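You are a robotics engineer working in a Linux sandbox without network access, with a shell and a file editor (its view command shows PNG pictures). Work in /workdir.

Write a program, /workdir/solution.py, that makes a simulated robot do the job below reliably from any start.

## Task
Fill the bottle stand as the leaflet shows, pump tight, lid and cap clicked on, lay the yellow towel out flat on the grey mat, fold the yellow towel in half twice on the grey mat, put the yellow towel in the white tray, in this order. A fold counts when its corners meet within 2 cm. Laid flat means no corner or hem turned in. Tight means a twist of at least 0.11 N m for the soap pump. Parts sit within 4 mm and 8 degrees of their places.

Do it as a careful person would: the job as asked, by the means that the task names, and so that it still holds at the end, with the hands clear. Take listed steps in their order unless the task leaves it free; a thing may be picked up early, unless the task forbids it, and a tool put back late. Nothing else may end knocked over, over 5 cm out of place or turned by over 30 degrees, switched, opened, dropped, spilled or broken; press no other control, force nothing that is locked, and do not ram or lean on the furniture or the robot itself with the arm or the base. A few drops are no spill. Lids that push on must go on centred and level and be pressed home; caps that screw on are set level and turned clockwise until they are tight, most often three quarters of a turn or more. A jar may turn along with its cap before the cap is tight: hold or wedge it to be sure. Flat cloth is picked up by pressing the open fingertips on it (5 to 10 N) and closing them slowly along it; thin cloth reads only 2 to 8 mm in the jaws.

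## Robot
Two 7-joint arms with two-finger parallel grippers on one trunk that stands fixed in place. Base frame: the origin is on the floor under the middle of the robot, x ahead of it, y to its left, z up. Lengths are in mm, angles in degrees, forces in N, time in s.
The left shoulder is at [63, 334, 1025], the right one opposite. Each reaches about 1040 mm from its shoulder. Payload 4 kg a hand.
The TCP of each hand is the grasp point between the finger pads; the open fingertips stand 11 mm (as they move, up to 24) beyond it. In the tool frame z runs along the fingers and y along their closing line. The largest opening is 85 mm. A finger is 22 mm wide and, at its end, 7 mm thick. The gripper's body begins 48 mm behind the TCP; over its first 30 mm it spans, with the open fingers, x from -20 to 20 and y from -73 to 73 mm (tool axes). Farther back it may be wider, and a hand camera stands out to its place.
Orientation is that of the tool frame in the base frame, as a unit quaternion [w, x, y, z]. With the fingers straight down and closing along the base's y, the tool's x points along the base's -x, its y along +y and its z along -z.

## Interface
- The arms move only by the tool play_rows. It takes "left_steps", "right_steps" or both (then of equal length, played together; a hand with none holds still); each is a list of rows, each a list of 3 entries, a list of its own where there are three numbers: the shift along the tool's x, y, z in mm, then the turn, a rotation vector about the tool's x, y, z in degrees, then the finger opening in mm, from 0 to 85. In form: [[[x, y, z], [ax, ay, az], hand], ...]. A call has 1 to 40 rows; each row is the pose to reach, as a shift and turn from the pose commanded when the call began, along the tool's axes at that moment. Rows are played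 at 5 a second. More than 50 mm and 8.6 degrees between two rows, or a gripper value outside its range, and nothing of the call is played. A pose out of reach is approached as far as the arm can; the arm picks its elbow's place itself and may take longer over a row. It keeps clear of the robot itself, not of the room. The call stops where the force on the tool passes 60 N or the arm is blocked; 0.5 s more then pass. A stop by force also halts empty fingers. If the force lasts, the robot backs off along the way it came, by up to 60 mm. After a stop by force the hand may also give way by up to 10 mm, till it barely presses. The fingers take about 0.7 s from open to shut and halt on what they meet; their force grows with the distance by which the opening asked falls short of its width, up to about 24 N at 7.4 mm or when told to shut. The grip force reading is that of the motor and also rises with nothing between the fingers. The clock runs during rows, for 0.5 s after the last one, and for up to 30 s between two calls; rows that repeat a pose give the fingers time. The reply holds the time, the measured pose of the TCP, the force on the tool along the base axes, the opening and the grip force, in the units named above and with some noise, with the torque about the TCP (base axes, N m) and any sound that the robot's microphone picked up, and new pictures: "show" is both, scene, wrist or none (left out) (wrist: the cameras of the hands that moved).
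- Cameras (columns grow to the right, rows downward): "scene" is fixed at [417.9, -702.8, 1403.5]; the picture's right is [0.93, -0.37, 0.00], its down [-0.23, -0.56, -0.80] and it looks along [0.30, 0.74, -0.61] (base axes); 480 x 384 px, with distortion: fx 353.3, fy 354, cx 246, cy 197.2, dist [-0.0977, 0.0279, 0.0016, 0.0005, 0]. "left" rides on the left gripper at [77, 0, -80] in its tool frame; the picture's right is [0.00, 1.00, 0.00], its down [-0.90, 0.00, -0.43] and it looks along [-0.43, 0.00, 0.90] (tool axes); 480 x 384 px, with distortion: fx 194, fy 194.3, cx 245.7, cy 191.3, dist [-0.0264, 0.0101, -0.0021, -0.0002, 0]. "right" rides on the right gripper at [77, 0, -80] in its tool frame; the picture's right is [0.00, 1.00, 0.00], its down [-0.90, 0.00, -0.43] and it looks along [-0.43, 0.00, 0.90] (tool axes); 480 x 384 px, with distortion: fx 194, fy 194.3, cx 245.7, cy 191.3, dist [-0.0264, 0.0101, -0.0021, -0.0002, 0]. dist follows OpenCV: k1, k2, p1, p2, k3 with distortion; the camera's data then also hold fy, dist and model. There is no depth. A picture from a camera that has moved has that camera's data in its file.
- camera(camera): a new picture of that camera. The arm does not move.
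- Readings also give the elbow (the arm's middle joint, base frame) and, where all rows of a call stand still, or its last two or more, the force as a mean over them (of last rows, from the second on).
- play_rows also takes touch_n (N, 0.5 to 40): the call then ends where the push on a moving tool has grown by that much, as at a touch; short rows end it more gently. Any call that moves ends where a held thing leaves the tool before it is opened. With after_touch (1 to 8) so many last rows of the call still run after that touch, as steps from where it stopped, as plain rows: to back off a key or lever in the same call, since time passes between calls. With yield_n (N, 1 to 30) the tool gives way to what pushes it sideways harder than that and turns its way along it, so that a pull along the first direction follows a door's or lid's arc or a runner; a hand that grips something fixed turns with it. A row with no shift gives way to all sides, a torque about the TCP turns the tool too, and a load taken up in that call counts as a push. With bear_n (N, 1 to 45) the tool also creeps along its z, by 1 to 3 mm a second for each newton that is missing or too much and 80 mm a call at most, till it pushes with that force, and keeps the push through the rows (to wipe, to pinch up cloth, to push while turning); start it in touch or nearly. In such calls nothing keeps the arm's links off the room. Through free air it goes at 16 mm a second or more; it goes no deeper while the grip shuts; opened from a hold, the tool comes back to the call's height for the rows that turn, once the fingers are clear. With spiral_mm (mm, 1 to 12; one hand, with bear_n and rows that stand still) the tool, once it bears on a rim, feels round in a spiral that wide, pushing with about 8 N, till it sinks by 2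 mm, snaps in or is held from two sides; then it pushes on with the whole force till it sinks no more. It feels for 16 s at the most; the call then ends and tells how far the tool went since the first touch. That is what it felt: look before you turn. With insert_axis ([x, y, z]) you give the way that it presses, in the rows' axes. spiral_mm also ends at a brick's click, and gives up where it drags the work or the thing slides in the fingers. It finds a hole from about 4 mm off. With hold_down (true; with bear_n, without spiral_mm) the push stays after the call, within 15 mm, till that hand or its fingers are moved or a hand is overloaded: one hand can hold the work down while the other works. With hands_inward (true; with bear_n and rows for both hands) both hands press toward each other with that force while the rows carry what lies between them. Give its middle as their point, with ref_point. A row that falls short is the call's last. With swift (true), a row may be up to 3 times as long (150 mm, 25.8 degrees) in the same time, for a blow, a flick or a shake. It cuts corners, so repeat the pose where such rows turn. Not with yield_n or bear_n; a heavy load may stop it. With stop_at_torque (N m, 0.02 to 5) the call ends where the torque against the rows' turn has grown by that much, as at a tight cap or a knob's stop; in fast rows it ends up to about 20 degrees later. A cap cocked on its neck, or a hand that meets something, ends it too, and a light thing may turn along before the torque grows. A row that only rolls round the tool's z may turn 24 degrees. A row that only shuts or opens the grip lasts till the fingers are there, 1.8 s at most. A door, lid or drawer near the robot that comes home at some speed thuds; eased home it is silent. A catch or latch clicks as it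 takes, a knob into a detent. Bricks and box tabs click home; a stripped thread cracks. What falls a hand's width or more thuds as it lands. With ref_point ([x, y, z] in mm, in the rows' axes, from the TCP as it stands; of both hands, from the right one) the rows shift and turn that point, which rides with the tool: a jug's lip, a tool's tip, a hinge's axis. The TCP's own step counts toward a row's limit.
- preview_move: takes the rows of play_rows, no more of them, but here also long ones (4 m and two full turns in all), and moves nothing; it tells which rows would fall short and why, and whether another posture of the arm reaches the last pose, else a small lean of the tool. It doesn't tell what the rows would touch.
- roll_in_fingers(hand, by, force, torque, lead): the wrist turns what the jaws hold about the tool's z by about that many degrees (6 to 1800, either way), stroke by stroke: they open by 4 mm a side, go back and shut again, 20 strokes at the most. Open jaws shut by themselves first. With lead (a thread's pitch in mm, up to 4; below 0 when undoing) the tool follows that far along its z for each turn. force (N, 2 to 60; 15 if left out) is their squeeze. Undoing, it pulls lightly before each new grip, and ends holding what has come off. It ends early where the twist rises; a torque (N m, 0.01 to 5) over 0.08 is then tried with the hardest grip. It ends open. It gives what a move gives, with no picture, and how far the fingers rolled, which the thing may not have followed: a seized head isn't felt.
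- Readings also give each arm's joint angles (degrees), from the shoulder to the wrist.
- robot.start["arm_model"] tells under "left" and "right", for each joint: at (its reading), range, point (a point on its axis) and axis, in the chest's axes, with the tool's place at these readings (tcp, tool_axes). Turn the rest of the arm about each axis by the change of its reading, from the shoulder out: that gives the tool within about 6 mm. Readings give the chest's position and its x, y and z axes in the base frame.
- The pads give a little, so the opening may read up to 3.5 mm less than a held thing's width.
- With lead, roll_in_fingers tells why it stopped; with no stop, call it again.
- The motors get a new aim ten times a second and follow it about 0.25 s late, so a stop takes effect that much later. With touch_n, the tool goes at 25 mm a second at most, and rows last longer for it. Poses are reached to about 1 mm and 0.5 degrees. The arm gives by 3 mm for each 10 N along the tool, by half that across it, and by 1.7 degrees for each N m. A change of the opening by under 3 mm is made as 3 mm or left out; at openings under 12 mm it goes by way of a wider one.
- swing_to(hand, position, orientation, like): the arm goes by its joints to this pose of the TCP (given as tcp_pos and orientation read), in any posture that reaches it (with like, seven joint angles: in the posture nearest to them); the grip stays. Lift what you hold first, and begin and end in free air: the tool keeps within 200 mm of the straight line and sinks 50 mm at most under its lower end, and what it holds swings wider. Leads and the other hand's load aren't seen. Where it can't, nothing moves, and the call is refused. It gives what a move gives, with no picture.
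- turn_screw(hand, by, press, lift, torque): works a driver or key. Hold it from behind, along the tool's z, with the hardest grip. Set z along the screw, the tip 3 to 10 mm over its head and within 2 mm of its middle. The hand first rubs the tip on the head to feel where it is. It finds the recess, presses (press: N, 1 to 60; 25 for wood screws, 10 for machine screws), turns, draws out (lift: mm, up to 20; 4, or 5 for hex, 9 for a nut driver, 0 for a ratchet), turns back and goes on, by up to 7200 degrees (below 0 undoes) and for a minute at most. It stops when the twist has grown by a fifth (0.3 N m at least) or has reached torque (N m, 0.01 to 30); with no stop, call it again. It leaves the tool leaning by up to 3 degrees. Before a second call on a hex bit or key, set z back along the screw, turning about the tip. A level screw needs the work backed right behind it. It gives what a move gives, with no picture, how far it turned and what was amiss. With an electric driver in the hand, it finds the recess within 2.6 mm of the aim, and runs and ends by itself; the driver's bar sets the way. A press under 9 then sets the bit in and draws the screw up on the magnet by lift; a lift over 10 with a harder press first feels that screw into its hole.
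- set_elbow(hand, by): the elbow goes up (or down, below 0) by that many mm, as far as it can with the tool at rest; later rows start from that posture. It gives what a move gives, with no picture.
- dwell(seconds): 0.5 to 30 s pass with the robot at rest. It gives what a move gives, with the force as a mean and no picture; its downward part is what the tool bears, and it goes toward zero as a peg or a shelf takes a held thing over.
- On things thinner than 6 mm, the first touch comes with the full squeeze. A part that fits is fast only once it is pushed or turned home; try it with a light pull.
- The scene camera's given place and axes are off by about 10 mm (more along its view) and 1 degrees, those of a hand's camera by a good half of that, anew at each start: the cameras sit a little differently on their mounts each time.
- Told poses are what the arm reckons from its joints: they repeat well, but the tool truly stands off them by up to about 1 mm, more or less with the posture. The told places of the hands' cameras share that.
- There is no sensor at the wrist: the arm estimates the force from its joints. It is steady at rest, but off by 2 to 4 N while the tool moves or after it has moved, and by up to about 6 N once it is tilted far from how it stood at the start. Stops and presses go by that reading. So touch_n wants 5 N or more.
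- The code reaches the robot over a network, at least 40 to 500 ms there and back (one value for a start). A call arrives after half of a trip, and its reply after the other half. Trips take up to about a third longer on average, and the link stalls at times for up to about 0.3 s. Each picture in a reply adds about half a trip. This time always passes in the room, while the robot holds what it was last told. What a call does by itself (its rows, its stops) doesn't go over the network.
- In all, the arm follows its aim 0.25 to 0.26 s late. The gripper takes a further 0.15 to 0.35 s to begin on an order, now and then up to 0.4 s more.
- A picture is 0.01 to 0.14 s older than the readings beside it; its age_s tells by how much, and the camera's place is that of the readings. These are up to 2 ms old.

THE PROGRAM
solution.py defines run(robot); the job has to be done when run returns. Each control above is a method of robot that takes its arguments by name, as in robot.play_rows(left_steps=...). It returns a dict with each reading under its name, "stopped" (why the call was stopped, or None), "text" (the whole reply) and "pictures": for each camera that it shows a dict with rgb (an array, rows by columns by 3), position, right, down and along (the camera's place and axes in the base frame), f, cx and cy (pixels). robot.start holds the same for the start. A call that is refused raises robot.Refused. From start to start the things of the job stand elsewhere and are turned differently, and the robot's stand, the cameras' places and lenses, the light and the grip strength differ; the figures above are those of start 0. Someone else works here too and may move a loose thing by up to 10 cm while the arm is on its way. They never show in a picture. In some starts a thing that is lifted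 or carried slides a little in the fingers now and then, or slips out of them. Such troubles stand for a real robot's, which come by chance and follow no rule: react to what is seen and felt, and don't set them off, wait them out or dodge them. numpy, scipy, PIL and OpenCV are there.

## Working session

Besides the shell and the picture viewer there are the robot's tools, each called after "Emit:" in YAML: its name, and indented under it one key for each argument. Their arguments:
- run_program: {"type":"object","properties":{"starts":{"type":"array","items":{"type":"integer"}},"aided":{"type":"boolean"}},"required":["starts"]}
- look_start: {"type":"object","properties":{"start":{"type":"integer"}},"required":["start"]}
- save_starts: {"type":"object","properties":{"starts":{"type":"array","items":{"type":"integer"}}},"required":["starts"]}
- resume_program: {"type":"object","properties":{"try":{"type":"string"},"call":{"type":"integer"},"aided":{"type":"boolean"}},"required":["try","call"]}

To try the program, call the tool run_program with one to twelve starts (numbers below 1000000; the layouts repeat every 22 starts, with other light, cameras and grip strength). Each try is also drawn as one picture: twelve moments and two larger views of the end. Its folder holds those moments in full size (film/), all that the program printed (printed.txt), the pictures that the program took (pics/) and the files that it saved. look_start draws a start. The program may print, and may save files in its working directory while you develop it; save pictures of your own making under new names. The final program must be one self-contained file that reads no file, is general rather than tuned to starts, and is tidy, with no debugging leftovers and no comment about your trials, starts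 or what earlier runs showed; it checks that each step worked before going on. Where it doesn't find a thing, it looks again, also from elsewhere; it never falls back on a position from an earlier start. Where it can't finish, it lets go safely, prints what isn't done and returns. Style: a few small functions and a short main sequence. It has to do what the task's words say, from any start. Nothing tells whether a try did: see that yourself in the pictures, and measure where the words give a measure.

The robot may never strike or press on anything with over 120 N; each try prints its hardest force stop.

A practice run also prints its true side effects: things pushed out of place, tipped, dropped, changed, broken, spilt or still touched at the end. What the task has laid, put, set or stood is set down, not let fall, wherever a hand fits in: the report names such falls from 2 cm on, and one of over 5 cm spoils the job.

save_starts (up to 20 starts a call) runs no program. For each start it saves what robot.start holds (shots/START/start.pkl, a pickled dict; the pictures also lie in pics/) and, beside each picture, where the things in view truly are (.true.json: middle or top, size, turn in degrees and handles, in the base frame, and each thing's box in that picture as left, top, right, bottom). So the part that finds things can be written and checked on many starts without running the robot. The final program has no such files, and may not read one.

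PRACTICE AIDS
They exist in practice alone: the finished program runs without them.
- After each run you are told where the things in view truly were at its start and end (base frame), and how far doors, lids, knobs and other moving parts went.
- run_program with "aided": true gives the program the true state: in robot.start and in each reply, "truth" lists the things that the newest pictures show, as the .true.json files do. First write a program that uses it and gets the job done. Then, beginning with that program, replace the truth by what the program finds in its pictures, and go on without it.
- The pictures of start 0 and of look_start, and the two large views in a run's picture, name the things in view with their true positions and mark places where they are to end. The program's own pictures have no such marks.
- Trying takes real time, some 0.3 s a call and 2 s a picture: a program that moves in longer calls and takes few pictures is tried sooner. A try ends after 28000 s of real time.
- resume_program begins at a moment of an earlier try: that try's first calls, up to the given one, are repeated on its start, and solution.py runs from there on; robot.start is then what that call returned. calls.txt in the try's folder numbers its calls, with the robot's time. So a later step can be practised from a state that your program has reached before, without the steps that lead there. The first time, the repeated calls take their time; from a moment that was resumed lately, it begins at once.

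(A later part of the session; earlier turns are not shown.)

```bash
cd /workdir; cat dev/m_motion.py
```

```text
# ---------------------------------------------------------------- arms

UPPER_ARM, FOREARM, WRIST = 420.8, 314.4, 309.5


def tip_length(opening):
    """How far the fingertips stand beyond the TCP."""
    return np.sqrt(57.15 ** 2 - (opening / 2 - 5.5) ** 2) - 32.6


@lru_cache(None)
def finger_shape(opening):
    """Points on the outside of one finger and of its knuckle, in tool axes."""
    y, tip, shut = opening / 2, tip_length(opening), 1 - opening / 85
    finger = chain([(11, y, tip - 40), (11, y, tip), (11, y + 7, tip), (11, y + 13, tip - 40)], 5)
    knuckle = chain([(19, 0, -48), (19, 12, -48), (19, y + 2, tip - 44), (11, y + 13, tip - 37), (14, y + 33, tip - 48),
                     (14, 73 - 8 * shut, 24 * shut - 87), (20, 38, -95)], 4)
    return [np.concatenate([part * (x, 1, 1) for x in (-1, 0, 1)]) for part in (finger, knuckle)]


@lru_cache(None)
def hand_shape(opening):
    """Points on the outside of the gripper and its camera, in tool axes."""
    parts = [part * (1, side, 1) for part in finger_shape(opening) for side in (-1, 1)]
    for spans in (((-55, -30), (-18, 18), (-115, -78)), ((60, 97), (-20, 20), (-115, -80)), ((35, 80), (-45, 45), (-160, -130))):
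        parts.append(block(*(np.linspace(*span, 4) for span in spans)))
    return np.concatenate([*parts, drum((38, -78), (42, -120), (46, -170), (46, -220), step=30)])


@lru_cache(None)
def finger_solids(opening):
    return [Solid(part * (1, side, 1)) for part in finger_shape(opening) for side in (-1, 1)]


def hand_points(p, R, opening):
    return p + hand_shape(round(opening)) @ R.T


def insist(stop):
    """Makes trouble of a move that stopped."""
    if stop:
        raise (OutOfReach if stop == "out of reach" else Trouble)(f"a move stopped: {stop}")


class Hand:
    """One arm: where its tool is, what it reads and what it can reach."""

    def __init__(self, rig, name):
        self.rig, self.name = rig, name
        start = rig.reply
        model = start["arm_model"][name]
        self.shoulder = start["chest position"] + np.array(model["point"][1]) @ start["chest axes"]
        self.base_sign = np.sign(model["axis"][0][2])
        self.roll_sign = np.sign(np.dot(model["axis"][6], model["tool_axes"][2]))
        self.opening = min(85.0, self.read("width"))
        self.p, self.R = self.pose()
        picture = start["pictures"][name]
        self.camera = (picture["position"] - self.p) @ self.R
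        self.camera_axes = self.R.T @ np.array([picture[axis] for axis in ("right", "down", "along")]).T
        self.mount, self.gain = np.zeros(6), np.ones(3)
        outward = 15 * np.sign(self.shoulder[1])
        self.rest = self.shoulder + 400 * toward(outward) + 10 * UP, aim(outward, 10)

    def read(self, what):
        return np.array(self.rig.reply[f"{self.name}_{what}"], float)[()]

    def pose(self):
        return self.read("tcp_pos"), Rotation.from_quat(np.roll(self.read("orientation"), -1)).as_matrix()

    def bearing(self, point):
        return heading(point - self.shoulder)

    def posture(self, p, R):
        """Stretch, wrist bend, roll of the last joint, roll of forearm plus tool, and the elbow at its highest."""
        wrist = p - WRIST * R[:, 2]
        stretch = norm(wrist - self.shoulder)
        line = (wrist - self.shoulder) / stretch
        along = min(UPPER_ARM, (stretch ** 2 + UPPER_ARM ** 2 - FOREARM ** 2) / (2 * stretch))
        side = unit([-line[1], line[0], 0])
        elbow = self.shoulder + along * line + np.sqrt(UPPER_ARM ** 2 - along ** 2) * unit(UP - line[2] * line)
        fore = unit(wrist - elbow)
        hinge = cross(fore, R[:, 2])
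        hinge = hinge * np.sign(hinge @ side) + 0.15 * side
        carried = swing_between(fore, R[:, 2]) @ side
        last, whole = (np.degrees(np.arctan2(-v @ R[:, 0], -v @ R[:, 1])) for v in (hinge, carried))
        return stretch, angle_between(fore, R[:, 2]), last, whole, elbow

    def ease(self, p, R, least_bend=0.0):
        """Room to the nearest limit of the arm: 1 is comfortable, under 0 out of reach."""
        stretch, bend, last, whole, _ = self.posture(p, R)
        return min((731 - stretch) / 40, (stretch - 300) / 40, (114 - bend) / 15, 1 + (bend - least_bend) / 20,
                   (170 - max(abs(last), abs(whole))) / 30, 1.0)

    def twisted(self):
        joints = self.read("joint angles")
        return joints[5] < 5 or abs(joints[4]) > 110

    def within_reach(self, p, R):
        """The axes, leant away from the shoulder as far as a stretched arm needs."""
        for tilt in range(0, 60, 2):
            leant = lean(self.bearing(p), tilt) @ R
            if norm(p - WRIST * leant[:, 2] - self.shoulder) < 724:
                break
        return leant

    def spine(self, p, R):
        """Points along the middle of the arm."""
        return chain([self.shoulder, self.posture(p, R)[4], p - WRIST * R[:, 2], p - 150 * R[:, 2]], 8)

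    def line(self, start, end):
        """The straight way between two poses, rolling the way round that the last joint allows, and its turn."""
        (p0, R0), (p1, R1) = start[:2], end[:2]
        tip = turn_of(swing_between(R0[:, 2], R1[:, 2]))
        roll = turn_of((turn(tip) @ R0).T @ R1)[2]

        def at(share):
            return p0 + (p1 - p0) * share, turn(tip * share) @ R0 @ turn(roll * share * UP)

        if abs(roll) + norm(tip) > 20:
            rolls = [self.posture(*at(share))[3] for share in np.linspace(0, 1, 9)]
            roll -= 360 * np.round(np.unwrap(rolls, period=360)[-1] / 360)
        return at, np.hypot(roll, norm(tip))


class Rig:
    """The robot, with its newest readings and moves in the base frame."""

    def __init__(self, robot):
        self.robot, self.reply, self.snaps = robot, robot.start, 0
        self.hands = self.left, self.right = Hand(self, "left"), Hand(self, "right")

    def other(self, hand):
        return self.right if hand is self.left else self.left

    def nearest(self, point):
        return min(self.hands, key=lambda hand: norm(hand.shoulder - point))

    def play(self, tracks, **options):
        """Plays {hand: [(place, axes, opening), ...]}; tells why it stopped, or None."""
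        for first in range(0, len(next(iter(tracks.values()))), 40):
            rows = {h.name + "_steps": [[((p - h.p) @ h.R).tolist(), turn_of(h.R.T @ R).tolist(), float(g)]
                                        for p, R, g in track[first:first + 40]] for h, track in tracks.items()}
            self.reply = self.robot.play_rows(**rows, **options)
            self.snaps += "snap" in self.reply["text"]
            stop = self.reply["stopped"] or ("out of reach" if "short by" in self.reply["text"] else None)
            for hand, track in tracks.items():
                hand.p, hand.R, hand.opening = *hand.pose(), track[first:first + 40][-1][2]
            if stop:
                return stop
        return None

    def tracks(self, ways, step, swing):
        """Rows through {hand: [(place, axes, opening), ...]}; None keeps a value."""
        tracks = {hand: [(hand.p, hand.R, hand.opening)] for hand in ways}
        for goals in zip(*ways.values()):
            legs, count = {}, 1
            for hand, goal in zip(ways, goals):
                last = tracks[hand][-1]
                goal = [old if new is None else new for new, old in zip(goal, last)]
                at, turned = hand.line(last, goal)
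                legs[hand] = at, goal[2]
                count = max(count, int(np.ceil(max(norm(goal[0] - last[0]) / step, turned / swing))))
            for hand, (at, opening) in legs.items():
                tracks[hand] += [(*at(k / count), opening) for k in range(1, count + 1)]
        return {hand: track[1:] for hand, track in tracks.items()}

    def follow(self, ways, step=40.0, swing=7.0, **options):
        """Moves through way points; any stop is trouble."""
        insist(self.play(self.tracks(ways, step, swing), **options))

    def go(self, hand, p=None, R=None, opening=None, **options):
        self.follow({hand: [(p, R, opening)]}, **options)

    def travel(self, goals, height):
        """Takes {hand: (place, axes, opening)} there through free air at a safe height, and lets the arms settle."""
        ways = {}
        for hand, (p, R, opening) in goals.items():
            rise, over = at_height(hand.p, max(hand.p[2], height)), at_height(p, max(p[2], height))
            ways[hand] = [(rise, hand.R, None), (over, R, opening), (p, R, None), (p, R, None)]
        tracks = {hand: [(p, hand.within_reach(p, R), g) for p, R, g in track[:-2]] + track[-2:]
                  for hand, track in self.tracks(ways, 75.0, 15.0).items()}
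        insist(self.play(tracks, swift=True))

    def fly(self, hand, p, R, opening, height):
        """Takes an empty hand to a pose through free air; by its joints where the straight way would twist the arm."""
        at = hand.line((at_height(hand.p, max(hand.p[2], height)), hand.R), (at_height(p, max(p[2], height)), R))[0]
        if not hand.twisted() and all(hand.ease(q, hand.within_reach(q, axes), 30) > 0 for q, axes in map(at, np.linspace(0.1, 0.9, 9))):
            with suppress(OutOfReach):
                return self.travel({hand: (p, R, opening)}, height)
        rise, over = (at_height(q, max(q[2], height + 60)) for q in (hand.p, p))
        with suppress(OutOfReach):
            self.go(hand, rise, hand.within_reach(rise, hand.R), opening)
        self.swing(hand, over, hand.within_reach(over, R))
        self.travel({hand: (p, R, opening)}, p[2])

    def feel(self, hand, p, force=6.0):
        """Goes toward a place till the tool touches something; tells how far short it stopped."""
        stop = self.play(self.tracks({hand: [(p, None, None)]}, 5.0, 7.0), touch_n=force)
        if stop and "as much as was asked" not in stop:
            insist(stop)
        return norm(hand.p - p)

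    def press(self, hand, force, rows=4):
        """Bears straight down."""
        self.play({hand: [(hand.p, hand.R, hand.opening)] * rows}, bear_n=force, insert_axis=(-UP @ hand.R).tolist())

    def swing(self, hand, p, R):
        """Goes to a pose by the joints, ending with the elbow up; by way of its rest where there is no other."""
        _, bend, last, _, elbow = hand.posture(p, R)
        upper, wrist = elbow - hand.shoulder, p - WRIST * R[:, 2]
        like = [hand.base_sign * heading(upper), angle_between(upper, UP), 0, angle_between(upper, wrist - elbow),
                0, bend, hand.roll_sign * last]
        goal = dict(position=np.asarray(p, float).tolist(), orientation=np.roll(Rotation.from_matrix(R).as_quat(), 1).tolist())
        for attempt in range(4):
            with suppress(self.robot.Refused):
                self.reply = self.robot.swing_to(hand=hand.name, **goal, **({"like": np.array(like).tolist()} if attempt < 3 else {}))
                hand.p, hand.R = hand.pose()
                return
            with suppress(OutOfReach):
                self.go(hand, hand.rest[0] + 50 * attempt * UP, hand.rest[1])
        raise OutOfReach("the arm finds no way")
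```

```bash
cd /workdir; cat dev/m_view.py; cat dev/xt.py dev/x15.py dev/devlog.py
```

```text
# ---------------------------------------------------------------- pictures

def colour(hues=(0, 360), chromas=(0, 9), greens=(0, 999)):
    """A test for pixels, by hue and chroma of red and blue against green, and by the green itself."""
    def test(rgb):
        red, green, blue = np.moveaxis(rgb + 4.0, -1, 0)
        x, y = np.log(red / green), np.log(blue / green)
        chroma = np.hypot(x, y)
        return (((np.degrees(np.arctan2(y, x)) - hues[0]) % 360 <= hues[1] - hues[0])
                & (chroma >= chromas[0]) & (chroma < chromas[1]) & (green > greens[0]) & (green < greens[1]))
    return test


TEAL = colour((155, 205), (0.19, 0.6), (40, 999))
GREY = colour(chromas=(0, 0.2), greens=(0, 150))
PINK = colour((-15, 40), (0.2, 9), (45, 999))
GREEN = colour((205, 265), (0.2, 9), (45, 999))
BLUE = colour((115, 160), (0.22, 9), (30, 999))
WOOD = colour((285, 320), (0.3, 9), (45, 999))
WHITE = colour(chromas=(0, 0.17), greens=(115, 999))
PAPER = colour(chromas=(0, 0.2), greens=(88, 999))
STEEL = colour(chromas=(0, 0.2), greens=(60, 999))
DARK = colour(greens=(0, 64))
MAT_GREY = np.array([88.0, 90.0, 95.0])


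class View:
    """A picture, with the place and lens of its camera and the fingers that stand in it."""

    def __init__(self, picture, hand=None):
        self.rgb = (picture["rgb"] * (hand.gain if hand else 1.0)).astype(np.float32)
        self.told = np.array(picture["position"], float), np.array([picture[k] for k in ("right", "down", "along")], float).T
        self.focus = np.array([picture["f"], picture["fy"]])
        self.centre = np.array([picture["cx"], picture["cy"]])
        self.dist = np.array(picture["dist"], float)
        self.fingers = hand and Body(finger_solids(int(np.clip(hand.read("width"), 0, 85))), *hand.pose())
        self.mounted(hand.mount if hand else np.zeros(6))

    def mounted(self, mount):
        """Corrects the camera's place by a shift and a turn in its own axes."""
        position, axes = self.told
        self.position, self.axes = position + axes @ mount[:3], axes @ turn(mount[3:])
        return self

    def project(self, points):
        local = (points - self.position) @ self.axes
        x, y = np.moveaxis(np.clip(local[..., :2] / np.maximum(local[..., 2:], 1.0), -1.6, 1.6), -1, 0)
        k1, k2, p1, p2, k3 = self.dist
        r2 = x * x + y * y
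        radial = 1 + r2 * (k1 + r2 * (k2 + r2 * k3))
        return self.centre + self.focus * np.stack([x * radial + 2 * p1 * x * y + p2 * (r2 + 2 * x * x),
                                                    y * radial + 2 * p2 * x * y + p1 * (r2 + 2 * y * y)], -1)

    def inside(self, pixels):
        return ((pixels > 1) & (pixels < np.array(self.rgb.shape[1::-1]) - 2)).all(-1)

    def shows(self, points, others=()):
        """Which points lie in the picture, hidden neither by the fingers nor by other bodies."""
        shown = self.inside(self.project(points))
        for body in filter(None, [self.fingers, *others]):
            shown &= ~body.hides(self.position, points)
        return shown

    def read(self, pixels):
        return np.stack([ndimage.map_coordinates(self.rgb[..., c], [pixels[..., 1], pixels[..., 0]], order=1, mode="nearest")
                         for c in range(3)], -1)

    def colours(self, points):
        return self.read(self.project(points))

    @lru_cache(64)
    def mask(self, test):
        """The picture as 1 where it has a colour, 0 where it has not, and NaN on the fingers and at its border."""
        mask = test(self.rgb).astype(np.float32)
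        for solid in self.fingers.solids if self.fingers else []:
            hull = cv2.convexHull(self.project(self.fingers.place(solid.points)).astype(np.int32))
            cv2.fillConvexPoly(mask, hull, float("nan"))
        return mask

    def votes(self, grid, test):
        """The mask on a map of points."""
        coarse = self.project(grid[::4, ::4]).astype(np.float32)
        rows, columns = np.indices(grid.shape[:2], np.float32) / 4
        pixels = cv2.remap(coarse, columns, rows, cv2.INTER_LINEAR, borderMode=cv2.BORDER_REPLICATE)
        return cv2.remap(self.mask(test), pixels, None, cv2.INTER_NEAREST, borderValue=float("nan"))


def agreed(views, grid, test):
    """The share of the views that see a colour at each point of a map."""
    votes = np.array([view.votes(grid, test) for view in views])
    return (votes > 0).sum(0, np.float32) / np.maximum(np.isfinite(votes).sum(0, np.float32), min(2, len(views)))


def outline(body, solid, view, others):
    """Points of a solid, in its own axes, that the view should see on the body's outline, and their tangents."""
    pixels = view.project(body.place(solid.points))
    ring = cv2.convexHull(pixels.astype(np.float32), returnPoints=False)[:, 0]
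    ring = np.r_[ring, ring[0]]
    run = np.r_[0, np.cumsum(norm(np.diff(pixels[ring], axis=0)))]
    ticks = np.linspace(0, run[-1], int(np.clip(run[-1] / 2.5, 8, 120)), endpoint=False) + 1
    points, ahead = (np.stack([np.interp(ticks + shift, run, c) for c in solid.points[ring].T], -1) for shift in (0, 0.3))
    eye = body.local(view.position)
    keep = view.shows(body.place(points), others)
    for other in body.solids:
        if other is not solid:
            keep &= ~other.meets(eye, 2 * points - eye if other.colour is solid.colour else points, 0.7)
    return points[keep], unit(ahead - points)[keep]


def find_edges(view, points, tangents, reach, test):
    """Near each point of an outline, the pixel where the inner colour ends, the outward direction, and whether it does."""
    pixels = view.project(points)
    along = unit(view.project(points + 0.1 * tangents) - pixels)
    outward = np.stack([along[:, 1], -along[:, 0]], -1)
    offsets = np.arange(-reach - 2.5, reach + 2.75, 0.5)
    profile = sum(view.read(pixels[:, None] + offsets[:, None] * outward[:, None] + shift * along[:, None])
                  for shift in (-1, 0, 1)) / 3
    like = test(profile)
    steps = norm(profile[:, 6:-2] - profile[:, 2:-6])
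    ends = like[:, 1:-7] & ~like[:, 8:]
    peaks = ends[:, 1:-1] & (steps[:, 1:-1] >= np.maximum(steps[:, :-2], steps[:, 2:]))
    best = (peaks * steps[:, 1:-1] / (1 + (offsets[5:-5] / reach) ** 2)).argmax(1)
    before, peak, after = (steps[np.arange(len(best)), best + k] for k in range(3))
    offset = offsets[best + 5] + 0.25 * (after - before) / np.maximum(2 * peak - before - after, 1e-6)
    return pixels + offset[:, None] * outward, outward, peaks.any(1)


def fit(body, views, spread, others=(), reaches=(6, 3, 2)):
    """Moves a body till its outline lies on edges; tells how much of it does, and the error of the camera's mount.

    The spread tells how far it may be off: shift and turn in the base frame, then, if wanted, those of the mount.
    """
    spread, values = np.array(spread, float), np.zeros(len(spread))
    p, R = body.p, body.R

    def pose(values):
        body.p, body.R = p + values[:3], turn(values[3:6]) @ R
        for view in views if len(values) > 6 else []:
            view.mounted(values[6:])

    def gaps(values):
        pose(values)
        return np.concatenate([[]] + [((view.project(body.place(points[good])) - pixels[good]) * outward[good]).sum(1)
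                                      for view, points, pixels, outward, good in edges])

    for reach in reaches:
        edges = []
        for view, solid in product(views, body.solids):
            points, tangents = outline(body, solid, view, others)
            if len(points):
                edges.append((view, points, *find_edges(view, body.place(points), tangents @ body.R.T, reach, solid.colour)))
        values = least_squares(lambda v: np.r_[gaps(v), v / spread], values, loss="cauchy", f_scale=max(0.5, reach / 4),
                               x_scale=spread, max_nfev=8).x
    return (abs(gaps(values)) < 1).sum() / max(20, sum(len(points) for _, points, *_ in edges)), values[6:]


def photograph(hand):
    return View(hand.rig.robot.camera(camera=hand.name)["pictures"][hand.name], hand)


def sight(hand, target, eye, floor):
    """A pose above the floor that has the camera at the eye, or as near to it as the arm allows, and the target in view."""
    bearing, best = hand.bearing(eye), (75, None)
    for pull in range(0, 300, 30):
        place = eye + pull * toward(bearing) * np.sign(450 - norm((eye - hand.shoulder)[:2]))
        for azimuth, tilt in product(bearing + np.arange(-135, 136, 15), range(-10, 55, 6)):
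            R = aim(azimuth, tilt)
            p = place - R @ hand.camera
            p[2] += max(0, floor - hand_points(p, R, 85)[:, 2].min())
            right, down, ahead = unit(target - p - R @ hand.camera) @ R @ hand.camera_axes
            cost = (pull / 5 + np.degrees(np.hypot(0.6 * np.arctan2(right, ahead), np.arctan2(down, ahead) + 0.35))
                    + 0.1 * abs(wrap(azimuth - heading(target - eye))) + 0.1 * (p[2] + R[2] @ hand.camera - eye[2]))
            if cost < best[0] and down < 0.1 and hand.ease(p, R, 38) > 0.25:
                best = cost, (p, R)
        if best[0] < pull / 5 + 6:
            break
    if best[1] is None:
        raise Trouble("no pose to look from")
    return best[1]


def look(hand, target, azimuth, aside, above, floor):
    """A view of the target that looks toward the azimuth from that far aside and above."""
    p, R = sight(hand, target, target - aside * toward(azimuth) + above * UP, floor)
    with suppress(OutOfReach):
        hand.rig.fly(hand, p, R, 85, floor + 20)
    return photograph(hand)
def run(robot):
    robot = Spy(robot); rig = robot.rig = Rig(robot)
    try: job(robot, rig)
    except TimeoutError: log('TIME')
    except Exception: log(traceback.format_exc())

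def begin(robot, rig):
    for h in rig.hands: rig.swing(h, *h.rest)
    mat, views = find_mat(rig), []
    for hand in reversed(rig.hands):
        if norm(hand.shoulder - mat.p) < 900:
            views += calibrate(hand, mat); rig.fly(hand, *hand.rest, 85, mat.p[2] + 190)
            log('MAT', mat.p, heading(mat.R[:, 0]), hand.mount.round(2).tolist(), hand.gain.round(2).tolist())
    return mat, Bench(rig, mat, views)

def bottles(robot, rig, B, parts=None):
    B.survey()
    for part in parts or (B.jar, B.gargle, B.soap): B.bring(part)
    try: B.tighten()
    except Trouble as e: log('TROUBLE', e); B.let_go()
    for part in () if parts else (B.lid, B.cap):
        B.click(part); B.inspect(part)

def tc(robot): return np.array(robot.T['yellow towel']['own_corners'])

def towel_trials(robot, rig, W, choose, until):
    P = {}
    def note(cloth):
        c = tc(robot); log('SEEN', robot.n, robot.T['yellow towel']['lies_open'], f'{cloth.area / 292 / 312:.2f}', c[:, :2].astype(int).tolist(),
                           [(round(float(k.score), 2), int(norm(c[:, :2] - k.p[:2]).min())) for k in cloth.corners[:5]])
    def phase(tag):
        if K.get('phase') == 'fold' and (tag != 'opened' or K.get('second')):
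            robot.camera(camera=min(rig.hands, key=lambda h: h.p[2]).name); P[tag] = tc(robot); log('PHASE', tag, robot.n)
    def mark(far, near):
        c = tc(robot); q = c[norm(c - far).argmin()]; m = np.array(robot.T['yellow towel']['centre'])
        s = np.sign(W.mat.local(q) - W.mat.local(m))[:2]
        log('MARK', robot.n, int(far[2] - 744), (((far - q) @ W.mat.R)[:2] * s).round().astype(int).tolist(), (((near - q) @ W.mat.R)[:2] * s).round().astype(int).tolist(), s.astype(int).tolist())
    def check():
        if rig.reply['time_s'] > until: raise TimeoutError
    W.phase = phase; W.mark = mark; W.note = lambda cloth: (note(cloth), K.get('phase') == 'flat' and check())
    rnd = np.random.RandomState(START); trial = move = 0
    spread = lambda c: int(norm(c[:, None, :2] - c[None, :, :2]).max())
    def local(origin, x, y):
        F = frame(at_height(origin, 744), heading(x)); s = np.sign(F.R[:, 1] @ y)
        return lambda p: (F.local(np.asarray(p)) * (1, s, 1)).round().astype(int)
    stack = lambda c, q: local(c[0], q[0] + q[1] - q[2] - q[3], q[0] - q[1])
    def dump(tag, L, order, states, **more):
        log(tag, json.dumps(dict(n=robot.n, t=rig.reply['time_s'], **more, **{k: L(c[order]).tolist() for k, c in states.items()})))
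    liked, folded = (), None
    def corner_views(q, oblique):
        hand = rig.nearest(q[0]); W.stow(rig.other(hand)); n = []
        look(hand, q[0], hand.bearing(q[0]), 10, 170, W.top + 70 + 35 * (not oblique)); n.append(robot.n)
        if oblique:
            with suppress(Trouble): look(hand, q[0], heading(q[2] - q[0]), 165, 125, W.top + 42); n.append(robot.n)
        return n
    while True:
        trial += 1
        pick = choose(rnd, trial); K.update(pick); log('TRIAL', trial, rig.reply['time_s'], pick)
        try:
            K['phase'] = 'flat'
            for again in range(3 if folded is not None else 0):
                with suppress(Trouble): liked = W.unfold(folded)
                cloth = W.see(8)
                if cloth.area > 0.33 * 292 * 312 or not len(liked) == 0: break
            folded = None
            K['phase'] = 'flat'; quad = W.flatten(liked); liked = (); c0 = tc(robot); K['phase'] = 'fold'; P.clear()
            want = W.fold_once(quad)
            half = W.see(8).bounds(want); c1 = tc(robot)
            L = local(want[:2].mean(0), want[0] + want[1] - want[2] - want[3], want[1] - want[0])
            l0 = L(c0); fix = sorted(np.argsort(l0[:, 0])[2:], key=lambda k: l0[k, 1]); mov = sorted(np.argsort(l0[:, 0])[:2], key=lambda k: l0[k, 1])
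            dump('F1', L, fix + mov, dict(before=c0, **P, after=c1), v=pick['v1'], seen=L(half)[:, :2].tolist(), want=L(want)[:, :2].tolist(), ids=[int(k) for k in mov])
            liked = half[:2]
            if norm(c1[mov] - c1[fix]).max() > 45: continue
            for again in range(3):
                P.clear()
                K['second'] = 1
                try: want = W.fold_twice(half); break
                except Trouble as e:
                    log('TROUBLE', e); half = W.see(8).bounds(half); c1 = tc(robot)
            else: continue
            K['second'] = 0; quarter = W.see(14, 280).bounds(want); c2 = tc(robot)
            L = local(want[0], want[0] + want[1] - want[2] - want[3], want[0] - want[1])
            k = int(L(c1[fix[1]])[0] > L(c1[fix[0]])[0]); order = [fix[k], mov[k], mov[1 - k], fix[1 - k]]
            dump('F2', L, order, dict(before=c1, **P, after=c2), v=pick['v2'], spread=spread(c2), seen=L(quarter)[:, :2].tolist(), want=L(want)[:, :2].tolist(),
                 quad=quarter.round().tolist(), order_=[int(k) for k in order], top=robot.T['yellow towel']['top_z'], pics=corner_views(quarter, False))
            liked, folded, there = (), quarter, False
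            for _ in range(K['moves']):
                if spread(c2) > 42: break
                check(); name, lift = next_lift(rnd, move); K.update(lift); move += 1; P.clear()
                goal = frame(W.mat.at(-20, -20 * W.side), heading(W.mat.R[:, 0])) if there else W.tray
                L0 = stack(c2[order], quarter); before = L0(c2[order]); ok = True
                try: want = W.put_away(quarter, goal); there = not there
                except Trouble as e: log('TROUBLE', e); want = quarter; ok = False
                folded = quarter = W.see(14, 280).bounds(want); s0, c2 = spread(c2), tc(robot)
                dump('F3', stack(c2[order], quarter), order, dict(after=c2, **{k: c for k, c in P.items() if k != 'pinched'}), v=name, ok=ok, spread=[s0, spread(c2)], before=before.tolist(),
                     pinched=L0(P['pinched'][order]).tolist() if 'pinched' in P else None, off=goal.local(np.array(robot.T['yellow towel']['centre']))[:2].round().tolist(), there=there,
                     top=robot.T['yellow towel']['top_z'], size=norm(quarter - np.roll(quarter, 1, 0)).round().tolist(), quad=quarter.round().tolist(), order_=[int(k) for k in order],
                     pics=corner_views(quarter, True) if there else [])
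                if norm(quarter - np.roll(quarter, 1, 0)).max() > 200: break
            if K.get('once'): return
        except Trouble as e:
            log('TROUBLE', e)
            if 'flat' in str(e) or 'seen' in str(e) or 'corner' in str(e): break

V1 = dict(A=dict(lag=0), B=dict(lag=0.5))
V2 = dict(P=dict(d2=56, w2=44, end2=32, open2=30, mode2='retreat', along2=64, k2=-4),
          Q=dict(d2=66, w2=50, end2=26, open2=34, mode2='retreat', along2=64, k2=-4),
          R=dict(d2=54, w2=44, end2=30, open2=50, mode2='up', along2=64, k2=0))
LIFTS = dict(C=(50, 50, 45, 85), D=(58, 58, 45, 85))
TOWELS = (3, 10, 13, 18, 21, 5, 8, 16, 25, 32, 35, 54)
def choose(r, trial):
    k = TOWELS.index(START) + trial; a, b = 'AB'[k % 2], 'PQR'[k % 3]
    return {**V1[a], **V2[b], 'v1': a, 'v2': b, 'moves': 3, 'once': 1}
def next_lift(r, move):
    k = TOWELS.index(START) + 5 * move; name, back, sweep = 'CD'[k % 2], k // 2 % 2, k // 4 % 2
    return f'{name}{back}{sweep}', dict(zip(('px', 'py', 'phi', 'open3'), LIFTS[name]), back=14 * back, sweep3=sweep, force3=12, spread3=8)

def job(robot, rig):
    mat, B = begin(robot, rig)
    towel_trials(robot, rig, Laundry(rig, mat, [B.stand]), choose, 310)


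# ---- development aids
import os, time, pickle, json, re, traceback
START = int(re.search(r'start(\d+)', os.getcwd()).group(1)) if re.search(r'start(\d+)', os.getcwd()) else -1
_LOG = open('log.txt', 'a') if START >= 0 else None
np.set_printoptions(precision=1, suppress=True, linewidth=200)
def log(*a):
    print(*[round(float(x), 2) if isinstance(x, (float, np.floating)) else x for x in a], file=_LOG, flush=True)
class Spy:
    def __init__(s, robot):
        s._r = robot; s.start = robot.start; s.Refused = robot.Refused; s.n = 0; s.t0 = time.time(); s.last = robot.start; s.truth = robot.start.get('truth'); s.T = {}; s.rig = None
        s.note(s.truth)
    def note(s, truth):
        for t in truth or []: s.T.setdefault(t['name'], {}).update(t)
    def __getattr__(s, name):
        def call(**kw):
            try:
                r = getattr(s._r, name)(**kw)
            except s.Refused as e:
                log('REFUSED', name, e); raise
            s.n += 1
            if 'time_s' in r: s.last = r
            if r.get('truth') is not None: s.truth = r['truth']; s.note(s.truth)
            hs = [h for h in ('left', 'right') if h + '_steps' in kw or kw.get('hand') == h]
            o = {k: (v if not isinstance(v, list) else np.round(v, 2).tolist()) for k, v in kw.items() if not k.endswith('_steps')}
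            msg = f"#{s.n} t={r.get('time_s')} rt={time.time()-s.t0:.0f} {name} {o}"
            if 'time_s' in r:
                for h in hs:
                    msg += f" | {h[0]} n={len(kw.get(h+'_steps',[]))} p={r[h+'_tcp_pos']} w={r[h+'_width']} gf={r[h+'_grip_force']} F={r[h+'_ft_force']} Tz={r[h+'_torque'][2]} q={np.round(r[h+'_joint angles']).astype(int).tolist()}"
            extra = [l for l in r['text'].split('\n') if not re.match(r'(left_|right_|chest|time_s|taken|left joints allow|right joints allow)', l)]
            log(msg, *(['>>', *extra] if extra else []))
            for cam, pic in r['pictures'].items():
                os.makedirs('v', exist_ok=True)
                h = getattr(s.rig, cam, None)
                pickle.dump({'cam': cam, 'pic': pic, 'state': {k: v for k, v in s.last.items() if k not in ('pictures', 'arm_model', 'truth')}, 'truth': r.get('truth'),
                             'mount': h and h.mount, 'gain': h and h.gain}, open(f'v/{s.n:03d}_{cam}.pkl', 'wb'))
            return r
        return call
    def thing(s, name, key='centre'):
        return next((t for t in s.truth if t['name'] == name and key in t), None)
def report(robot, bench, tag, things=None):
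    for t in things or bench.things:
        k = robot.T.get(t.name)
        if k is None or t.p is None: log('TRUTH', tag, t.name, 'missing', t.p, k); continue
        q = t.local(t.points()); c = t.place((q.min(0) + q.max(0)) / 2)
        log('TRUTH', tag, t.name, 'err', c - k['centre'], 'yaw', wrap(heading(t.R[:, 0]) - k['yaw'] - 90), 'true', k['centre'], k['yaw'], k['tilt'])
```

```bash
cd /workdir; cat dev/m_things.py; sed -n 1,164p dev/m_geometry.py
```

```text
# ---------------------------------------------------------------- finding things

TABLE_GUESS, MAT_SIZE, MAT_THICKNESS = 740.0, 380.0, 4.0
HEADROOM = 155.0


class Thing(Body):
    """A body with a name. Grips are heights on its axis, each with the depth in the fingers and the width there."""

    def __init__(self, name, solids, grips=(), label=None, sides=None):
        super().__init__([Solid(*solid) for solid in solids])
        self.name, self.grips, self.label, self.sides = name, grips, label, sides

    def upright(self):
        return self.R[2, 2] > 0.99

    def rests(self, floor, tilt=0):
        """The ways in which it may rest on a floor at that tilt, as axes and height."""
        turns = range(0, 360, 10 if tilt > 45 else 30) if tilt else range(0, 360 // self.sides, 6) if self.sides else [0]
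        rolls = [-105, 105] if tilt and self.sides == 1 else [0]
        ways = [turn(azimuth * UP) @ turn([0, tilt, 0]) @ turn(roll * UP) for azimuth, roll in product(turns, rolls)]
        return [(R, floor - self.moved(np.zeros(3), R).points()[:, 2].min()) for R in ways]


def correlate(image, kernel):
    """Slides a centred kernel, of which only a part may be filled, over a map."""
    middle = len(kernel) // 2
    rows, columns = (slice(min(middle, used.min()), max(middle, used.max()) + 1) for used in np.nonzero(kernel))
    return cv2.filter2D(image.astype(np.float32), -1, kernel[rows, columns].astype(np.float32),
                        anchor=(middle - columns.start, middle - rows.start), borderType=cv2.BORDER_CONSTANT)


def spot(thing, views, grid, rests, others, count=4):
    """The likeliest poses of a thing, judged by its colours on a map at the heights of its solids."""
    pitch = norm(grid[1, 0] - grid[0, 0])
    reach = pitch * np.ceil((norm(thing.moved(np.zeros(3), rests[0][0]).points()[:, :2]).max() + 4 * pitch) / pitch)
    window = frame(np.zeros(3), heading(grid[1, 0] - grid[0, 0])).grid(reach, pitch)
    maps, scores = {}, []
    for R, z in rests:
        body, score = thing.moved(z * UP, R), 0.0
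        for solid in thing.solids:
            height = round(body.place(solid.points.mean(0))[2] / 3) * 3
            if (height, solid.colour) not in maps:
                maps[height, solid.colour] = agreed(views, grid * (1, 1, 0) + height * UP, solid.colour)
            local = body.local(window + height * UP)
            gap = solid.gap(local)
            inside = gap < max(0.0, gap.min() + pitch / 2)
            around = (gap < 4 * pitch) & (np.min([other.gap(local) for other in thing.solids], 0) > 2 * pitch)
            kernel = inside / inside.sum() - 0.7 * around / max(1, around.sum())
            score = score + correlate(maps[height, solid.colour], kernel) / len(thing.solids)
        scores.append(score)
    best, which, poses = np.max(scores, 0), np.argmax(scores, 0), []
    while len(poses) < count and best.max() > 0.15:
        cell = np.unravel_index(best.argmax(), best.shape)
        R, z = rests[which[cell]]
        middle = thing.moved(at_height(grid[cell], z), R).place(thing.solids[0].points.mean(0))
        if all(other.gap(middle) > 0 for other in others):
            poses.append((at_height(grid[cell], z), R))
        best[norm(grid - grid[cell]) < 20] = 0
    return poses


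def find(thing, views, grid, rests, others, spread, reaches=(8, 3, 2)):
    """Puts a thing's model where the views show it best; tells how much of its outline they show."""
    best = 0.0, None, thing.R
    for thing.p, thing.R in spot(thing, views, grid, rests, others):
        seen = fit(thing, views, spread, others, reaches)[0]
        if seen > best[0]:
            best = seen, thing.p, thing.R
        if best[0] > 0.6:
            break
    _, thing.p, thing.R = best
    return best[0]


def face_away(body, period):
    """Of the turns of a model that look alike, takes the one whose x points away from the robot."""
    body.R = turn((heading(body.p) + wrap(heading(body.R[:, 0]) - heading(body.p), period)) * UP)


def find_mat(rig):
    """The grey mat, roughly."""
    half = MAT_SIZE / 2
    mat = Thing("grey mat", [(block((-half, half), (-half, half), (-MAT_THICKNESS, 0)), GREY)], sides=4)
    views = [View(picture, getattr(rig, name, None)) for name, picture in rig.robot.start["pictures"].items()]
    for hand, side in product(rig.hands, (0, 50, -50)):
        grid = frame((600, 0, 0), 0).grid(1000, 8.0)
        if find(mat, views, grid, mat.rests(TABLE_GUESS), [], [20, 20, 0.01, 0.01, 0.01, 5], (14, 8)) > 0.1:
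            face_away(mat, 90)
            return mat
        views.append(look(hand, at_height(hand.shoulder + 620 * toward(side), TABLE_GUESS), side, 150, 420, TABLE_GUESS + 250))
    raise Trouble("the grey mat is not to be seen")


def calibrate(hand, mat):
    """Finds how a hand's camera sits and tints, and where the mat lies, from the mat's edges and a touch on it."""
    rig, floor, bearing = hand.rig, mat.p[2] + HEADROOM, hand.bearing(mat.p)
    corner = min((mat.at(a, b) for a, b in product((-140, 140), repeat=2)), key=lambda p: norm(p - hand.shoulder))
    views = [look(hand, target, bearing + azimuth, aside, above, floor) for target, azimuth, aside, above in (
        (mat.p, 0, 110, 380), (mat.p, 45, 140, 340), (mat.p, -45, 140, 340), (corner, -100, 20, 270), (corner, 100, 20, 270))]
    hand.gain = hand.gain * MAT_GREY / np.median([view.colours(mat.grid(120, 30)) for view in views], (0, 1, 2))
    mount = [6, 6, 6, 0.6, 0.6, 0.6]
    seen, hand.mount = fit(mat, views, [20, 20, 10, 0.01, 0.01, 3, *mount], reaches=(20, 8, 3, 2))
    if seen < 0.45:
        raise Trouble("the mat's edges are not to be seen")
    spot_on_mat = (corner + mat.p) / 2 + tip_length(0) * UP
    rig.fly(hand, spot_on_mat + 16 * UP, aim(hand.bearing(corner)), 0, floor)
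    rig.feel(hand, spot_on_mat - 16 * UP)
    log('TOUCH', hand.pose()[0][2] - tip_length(0), hand.read('ft_force'), mat.p)
    mat.p = at_height(mat.p, hand.pose()[0][2] - tip_length(0))
    rig.go(hand, spot_on_mat + 40 * UP)
    hand.mount = fit(mat, views, [5, 5, 0.01, 0.01, 0.01, 1, *mount], reaches=(8, 3, 2))[1]
    return views
from collections import namedtuple
from contextlib import suppress
from functools import lru_cache, partial
from itertools import product, repeat
from operator import itemgetter

import cv2
import numpy as np
from scipy import ndimage
from scipy.optimize import least_squares
from scipy.spatial import ConvexHull
from scipy.spatial.distance import cdist
from scipy.spatial.transform import Rotation

UP = np.array([0.0, 0.0, 1.0])


class Trouble(Exception):
    """A step did not work."""


class OutOfReach(Trouble):
    """An arm fell short of a pose."""


# ---------------------------------------------------------------- geometry

def norm(v):
    return np.linalg.norm(v, axis=-1)


def unit(v):
    v = np.asarray(v, float)
    return v / np.maximum(norm(v), 1e-9)[..., None]


def cross(a, b):
    return np.array([a[1] * b[2] - a[2] * b[1], a[2] * b[0] - a[0] * b[2], a[0] * b[1] - a[1] * b[0]])


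def wrap(angle, period=360.0):
    return (angle + period / 2) % period - period / 2


def angle_between(a, b):
    return np.degrees(np.arctan2(norm(cross(a, b)), a @ b))


def heading(v):
    return np.degrees(np.arctan2(v[1], v[0]))


def toward(azimuth):
    return np.array([np.cos(np.radians(azimuth)), np.sin(np.radians(azimuth)), 0.0])


def at_height(p, z):
    return np.array([p[0], p[1], z], float)


def level(v):
    """The direction of a vector seen from above."""
    return unit(at_height(v, 0))


def turn(vector):
    """Rotation matrix of a rotation vector in degrees."""
    return cv2.Rodrigues(np.radians(np.asarray(vector, float)))[0]


def turn_of(R):
    return np.degrees(Rotation.from_matrix(R).as_rotvec())


def swing_between(a, b):
    """The smallest rotation that takes one direction to another."""
    return turn(unit(cross(a, b)) * angle_between(a, b))


def lean(azimuth, tilt):
    """The rotation that swings fingers from straight down toward the azimuth."""
    return turn(-tilt * toward(azimuth + 90))


def aim(azimuth, tilt=0.0):
    """Tool axes: camera side toward the azimuth, fingers leaning that way from straight down."""
    return lean(azimuth, tilt) @ turn(azimuth * UP) @ np.diag([1.0, -1.0, -1.0])


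def blend(first, second, share):
    return first @ turn(turn_of(first.T @ second) * share)


def chain(corners, count):
    """Points spread along each leg of a broken line."""
    corners = np.asarray(corners, float)
    return np.concatenate([np.linspace(a, b, count) for a, b in zip(corners[:-1], corners[1:])])


def block(xs, ys, zs):
    """The corners of a box."""
    return np.array(list(product(xs, ys, zs)), float)


def drum(*rings, step=15):
    """Points on rings about the z axis, each given as radius and height."""
    return np.array([radius * toward(a) + z * UP for radius, z in rings for a in range(0, 360, step)])


class Solid:
    """A convex body and the test for its colour."""

    def __init__(self, points, colour=None):
        self.points, self.colour = points, colour
        faces = np.unique(ConvexHull(points).equations.round(3), axis=0)
        self.normals, self.offsets = faces[:, :3], faces[:, 3]

    def gap(self, points):
        return (points @ self.normals.T + self.offsets).max(-1)

    def meets(self, eye, points, margin):
        """Which of the lines from the eye to the points pass through it."""
        rate = (points - eye) @ self.normals.T
        share = (margin - self.normals @ eye - self.offsets) / np.where(abs(rate) > 1e-9, rate, 1e-9)
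        return np.where(rate < 0, share, 0).max(-1) < np.where(rate >= 0, share, 1).min(-1, initial=1)


class Body:
    """Solids with a place and axes. Things stand along their z and face their x."""

    def __init__(self, solids, p=None, R=np.eye(3)):
        self.solids, self.p, self.R = solids, p, R

    def at(self, x, y, z=0.0):
        return self.place(np.stack(np.broadcast_arrays(x, y, z), -1))

    def place(self, points):
        return self.p + points @ self.R.T

    def local(self, points):
        return (points - self.p) @ self.R

    def moved(self, p, R):
        return Body(self.solids, p, R)

    def points(self):
        return self.place(np.concatenate([solid.points for solid in self.solids]))

    def gap(self, points):
        return min(solid.gap(self.local(points)).min() for solid in self.solids)

    def hides(self, eye, points, margin=2.0):
        return np.any([solid.meets(self.local(eye), self.local(points), margin) for solid in self.solids], 0)

    def grid(self, reach, pitch):
        """Points of a square map: rows run along x, columns along y."""
        ticks = np.arange(-reach, reach + pitch / 2, pitch)
        return self.at(ticks[:, None], ticks[None, :])


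def frame(origin, azimuth):
    """Level axes at a point."""
    return Body([], np.array(origin, float), turn(azimuth * UP))
```

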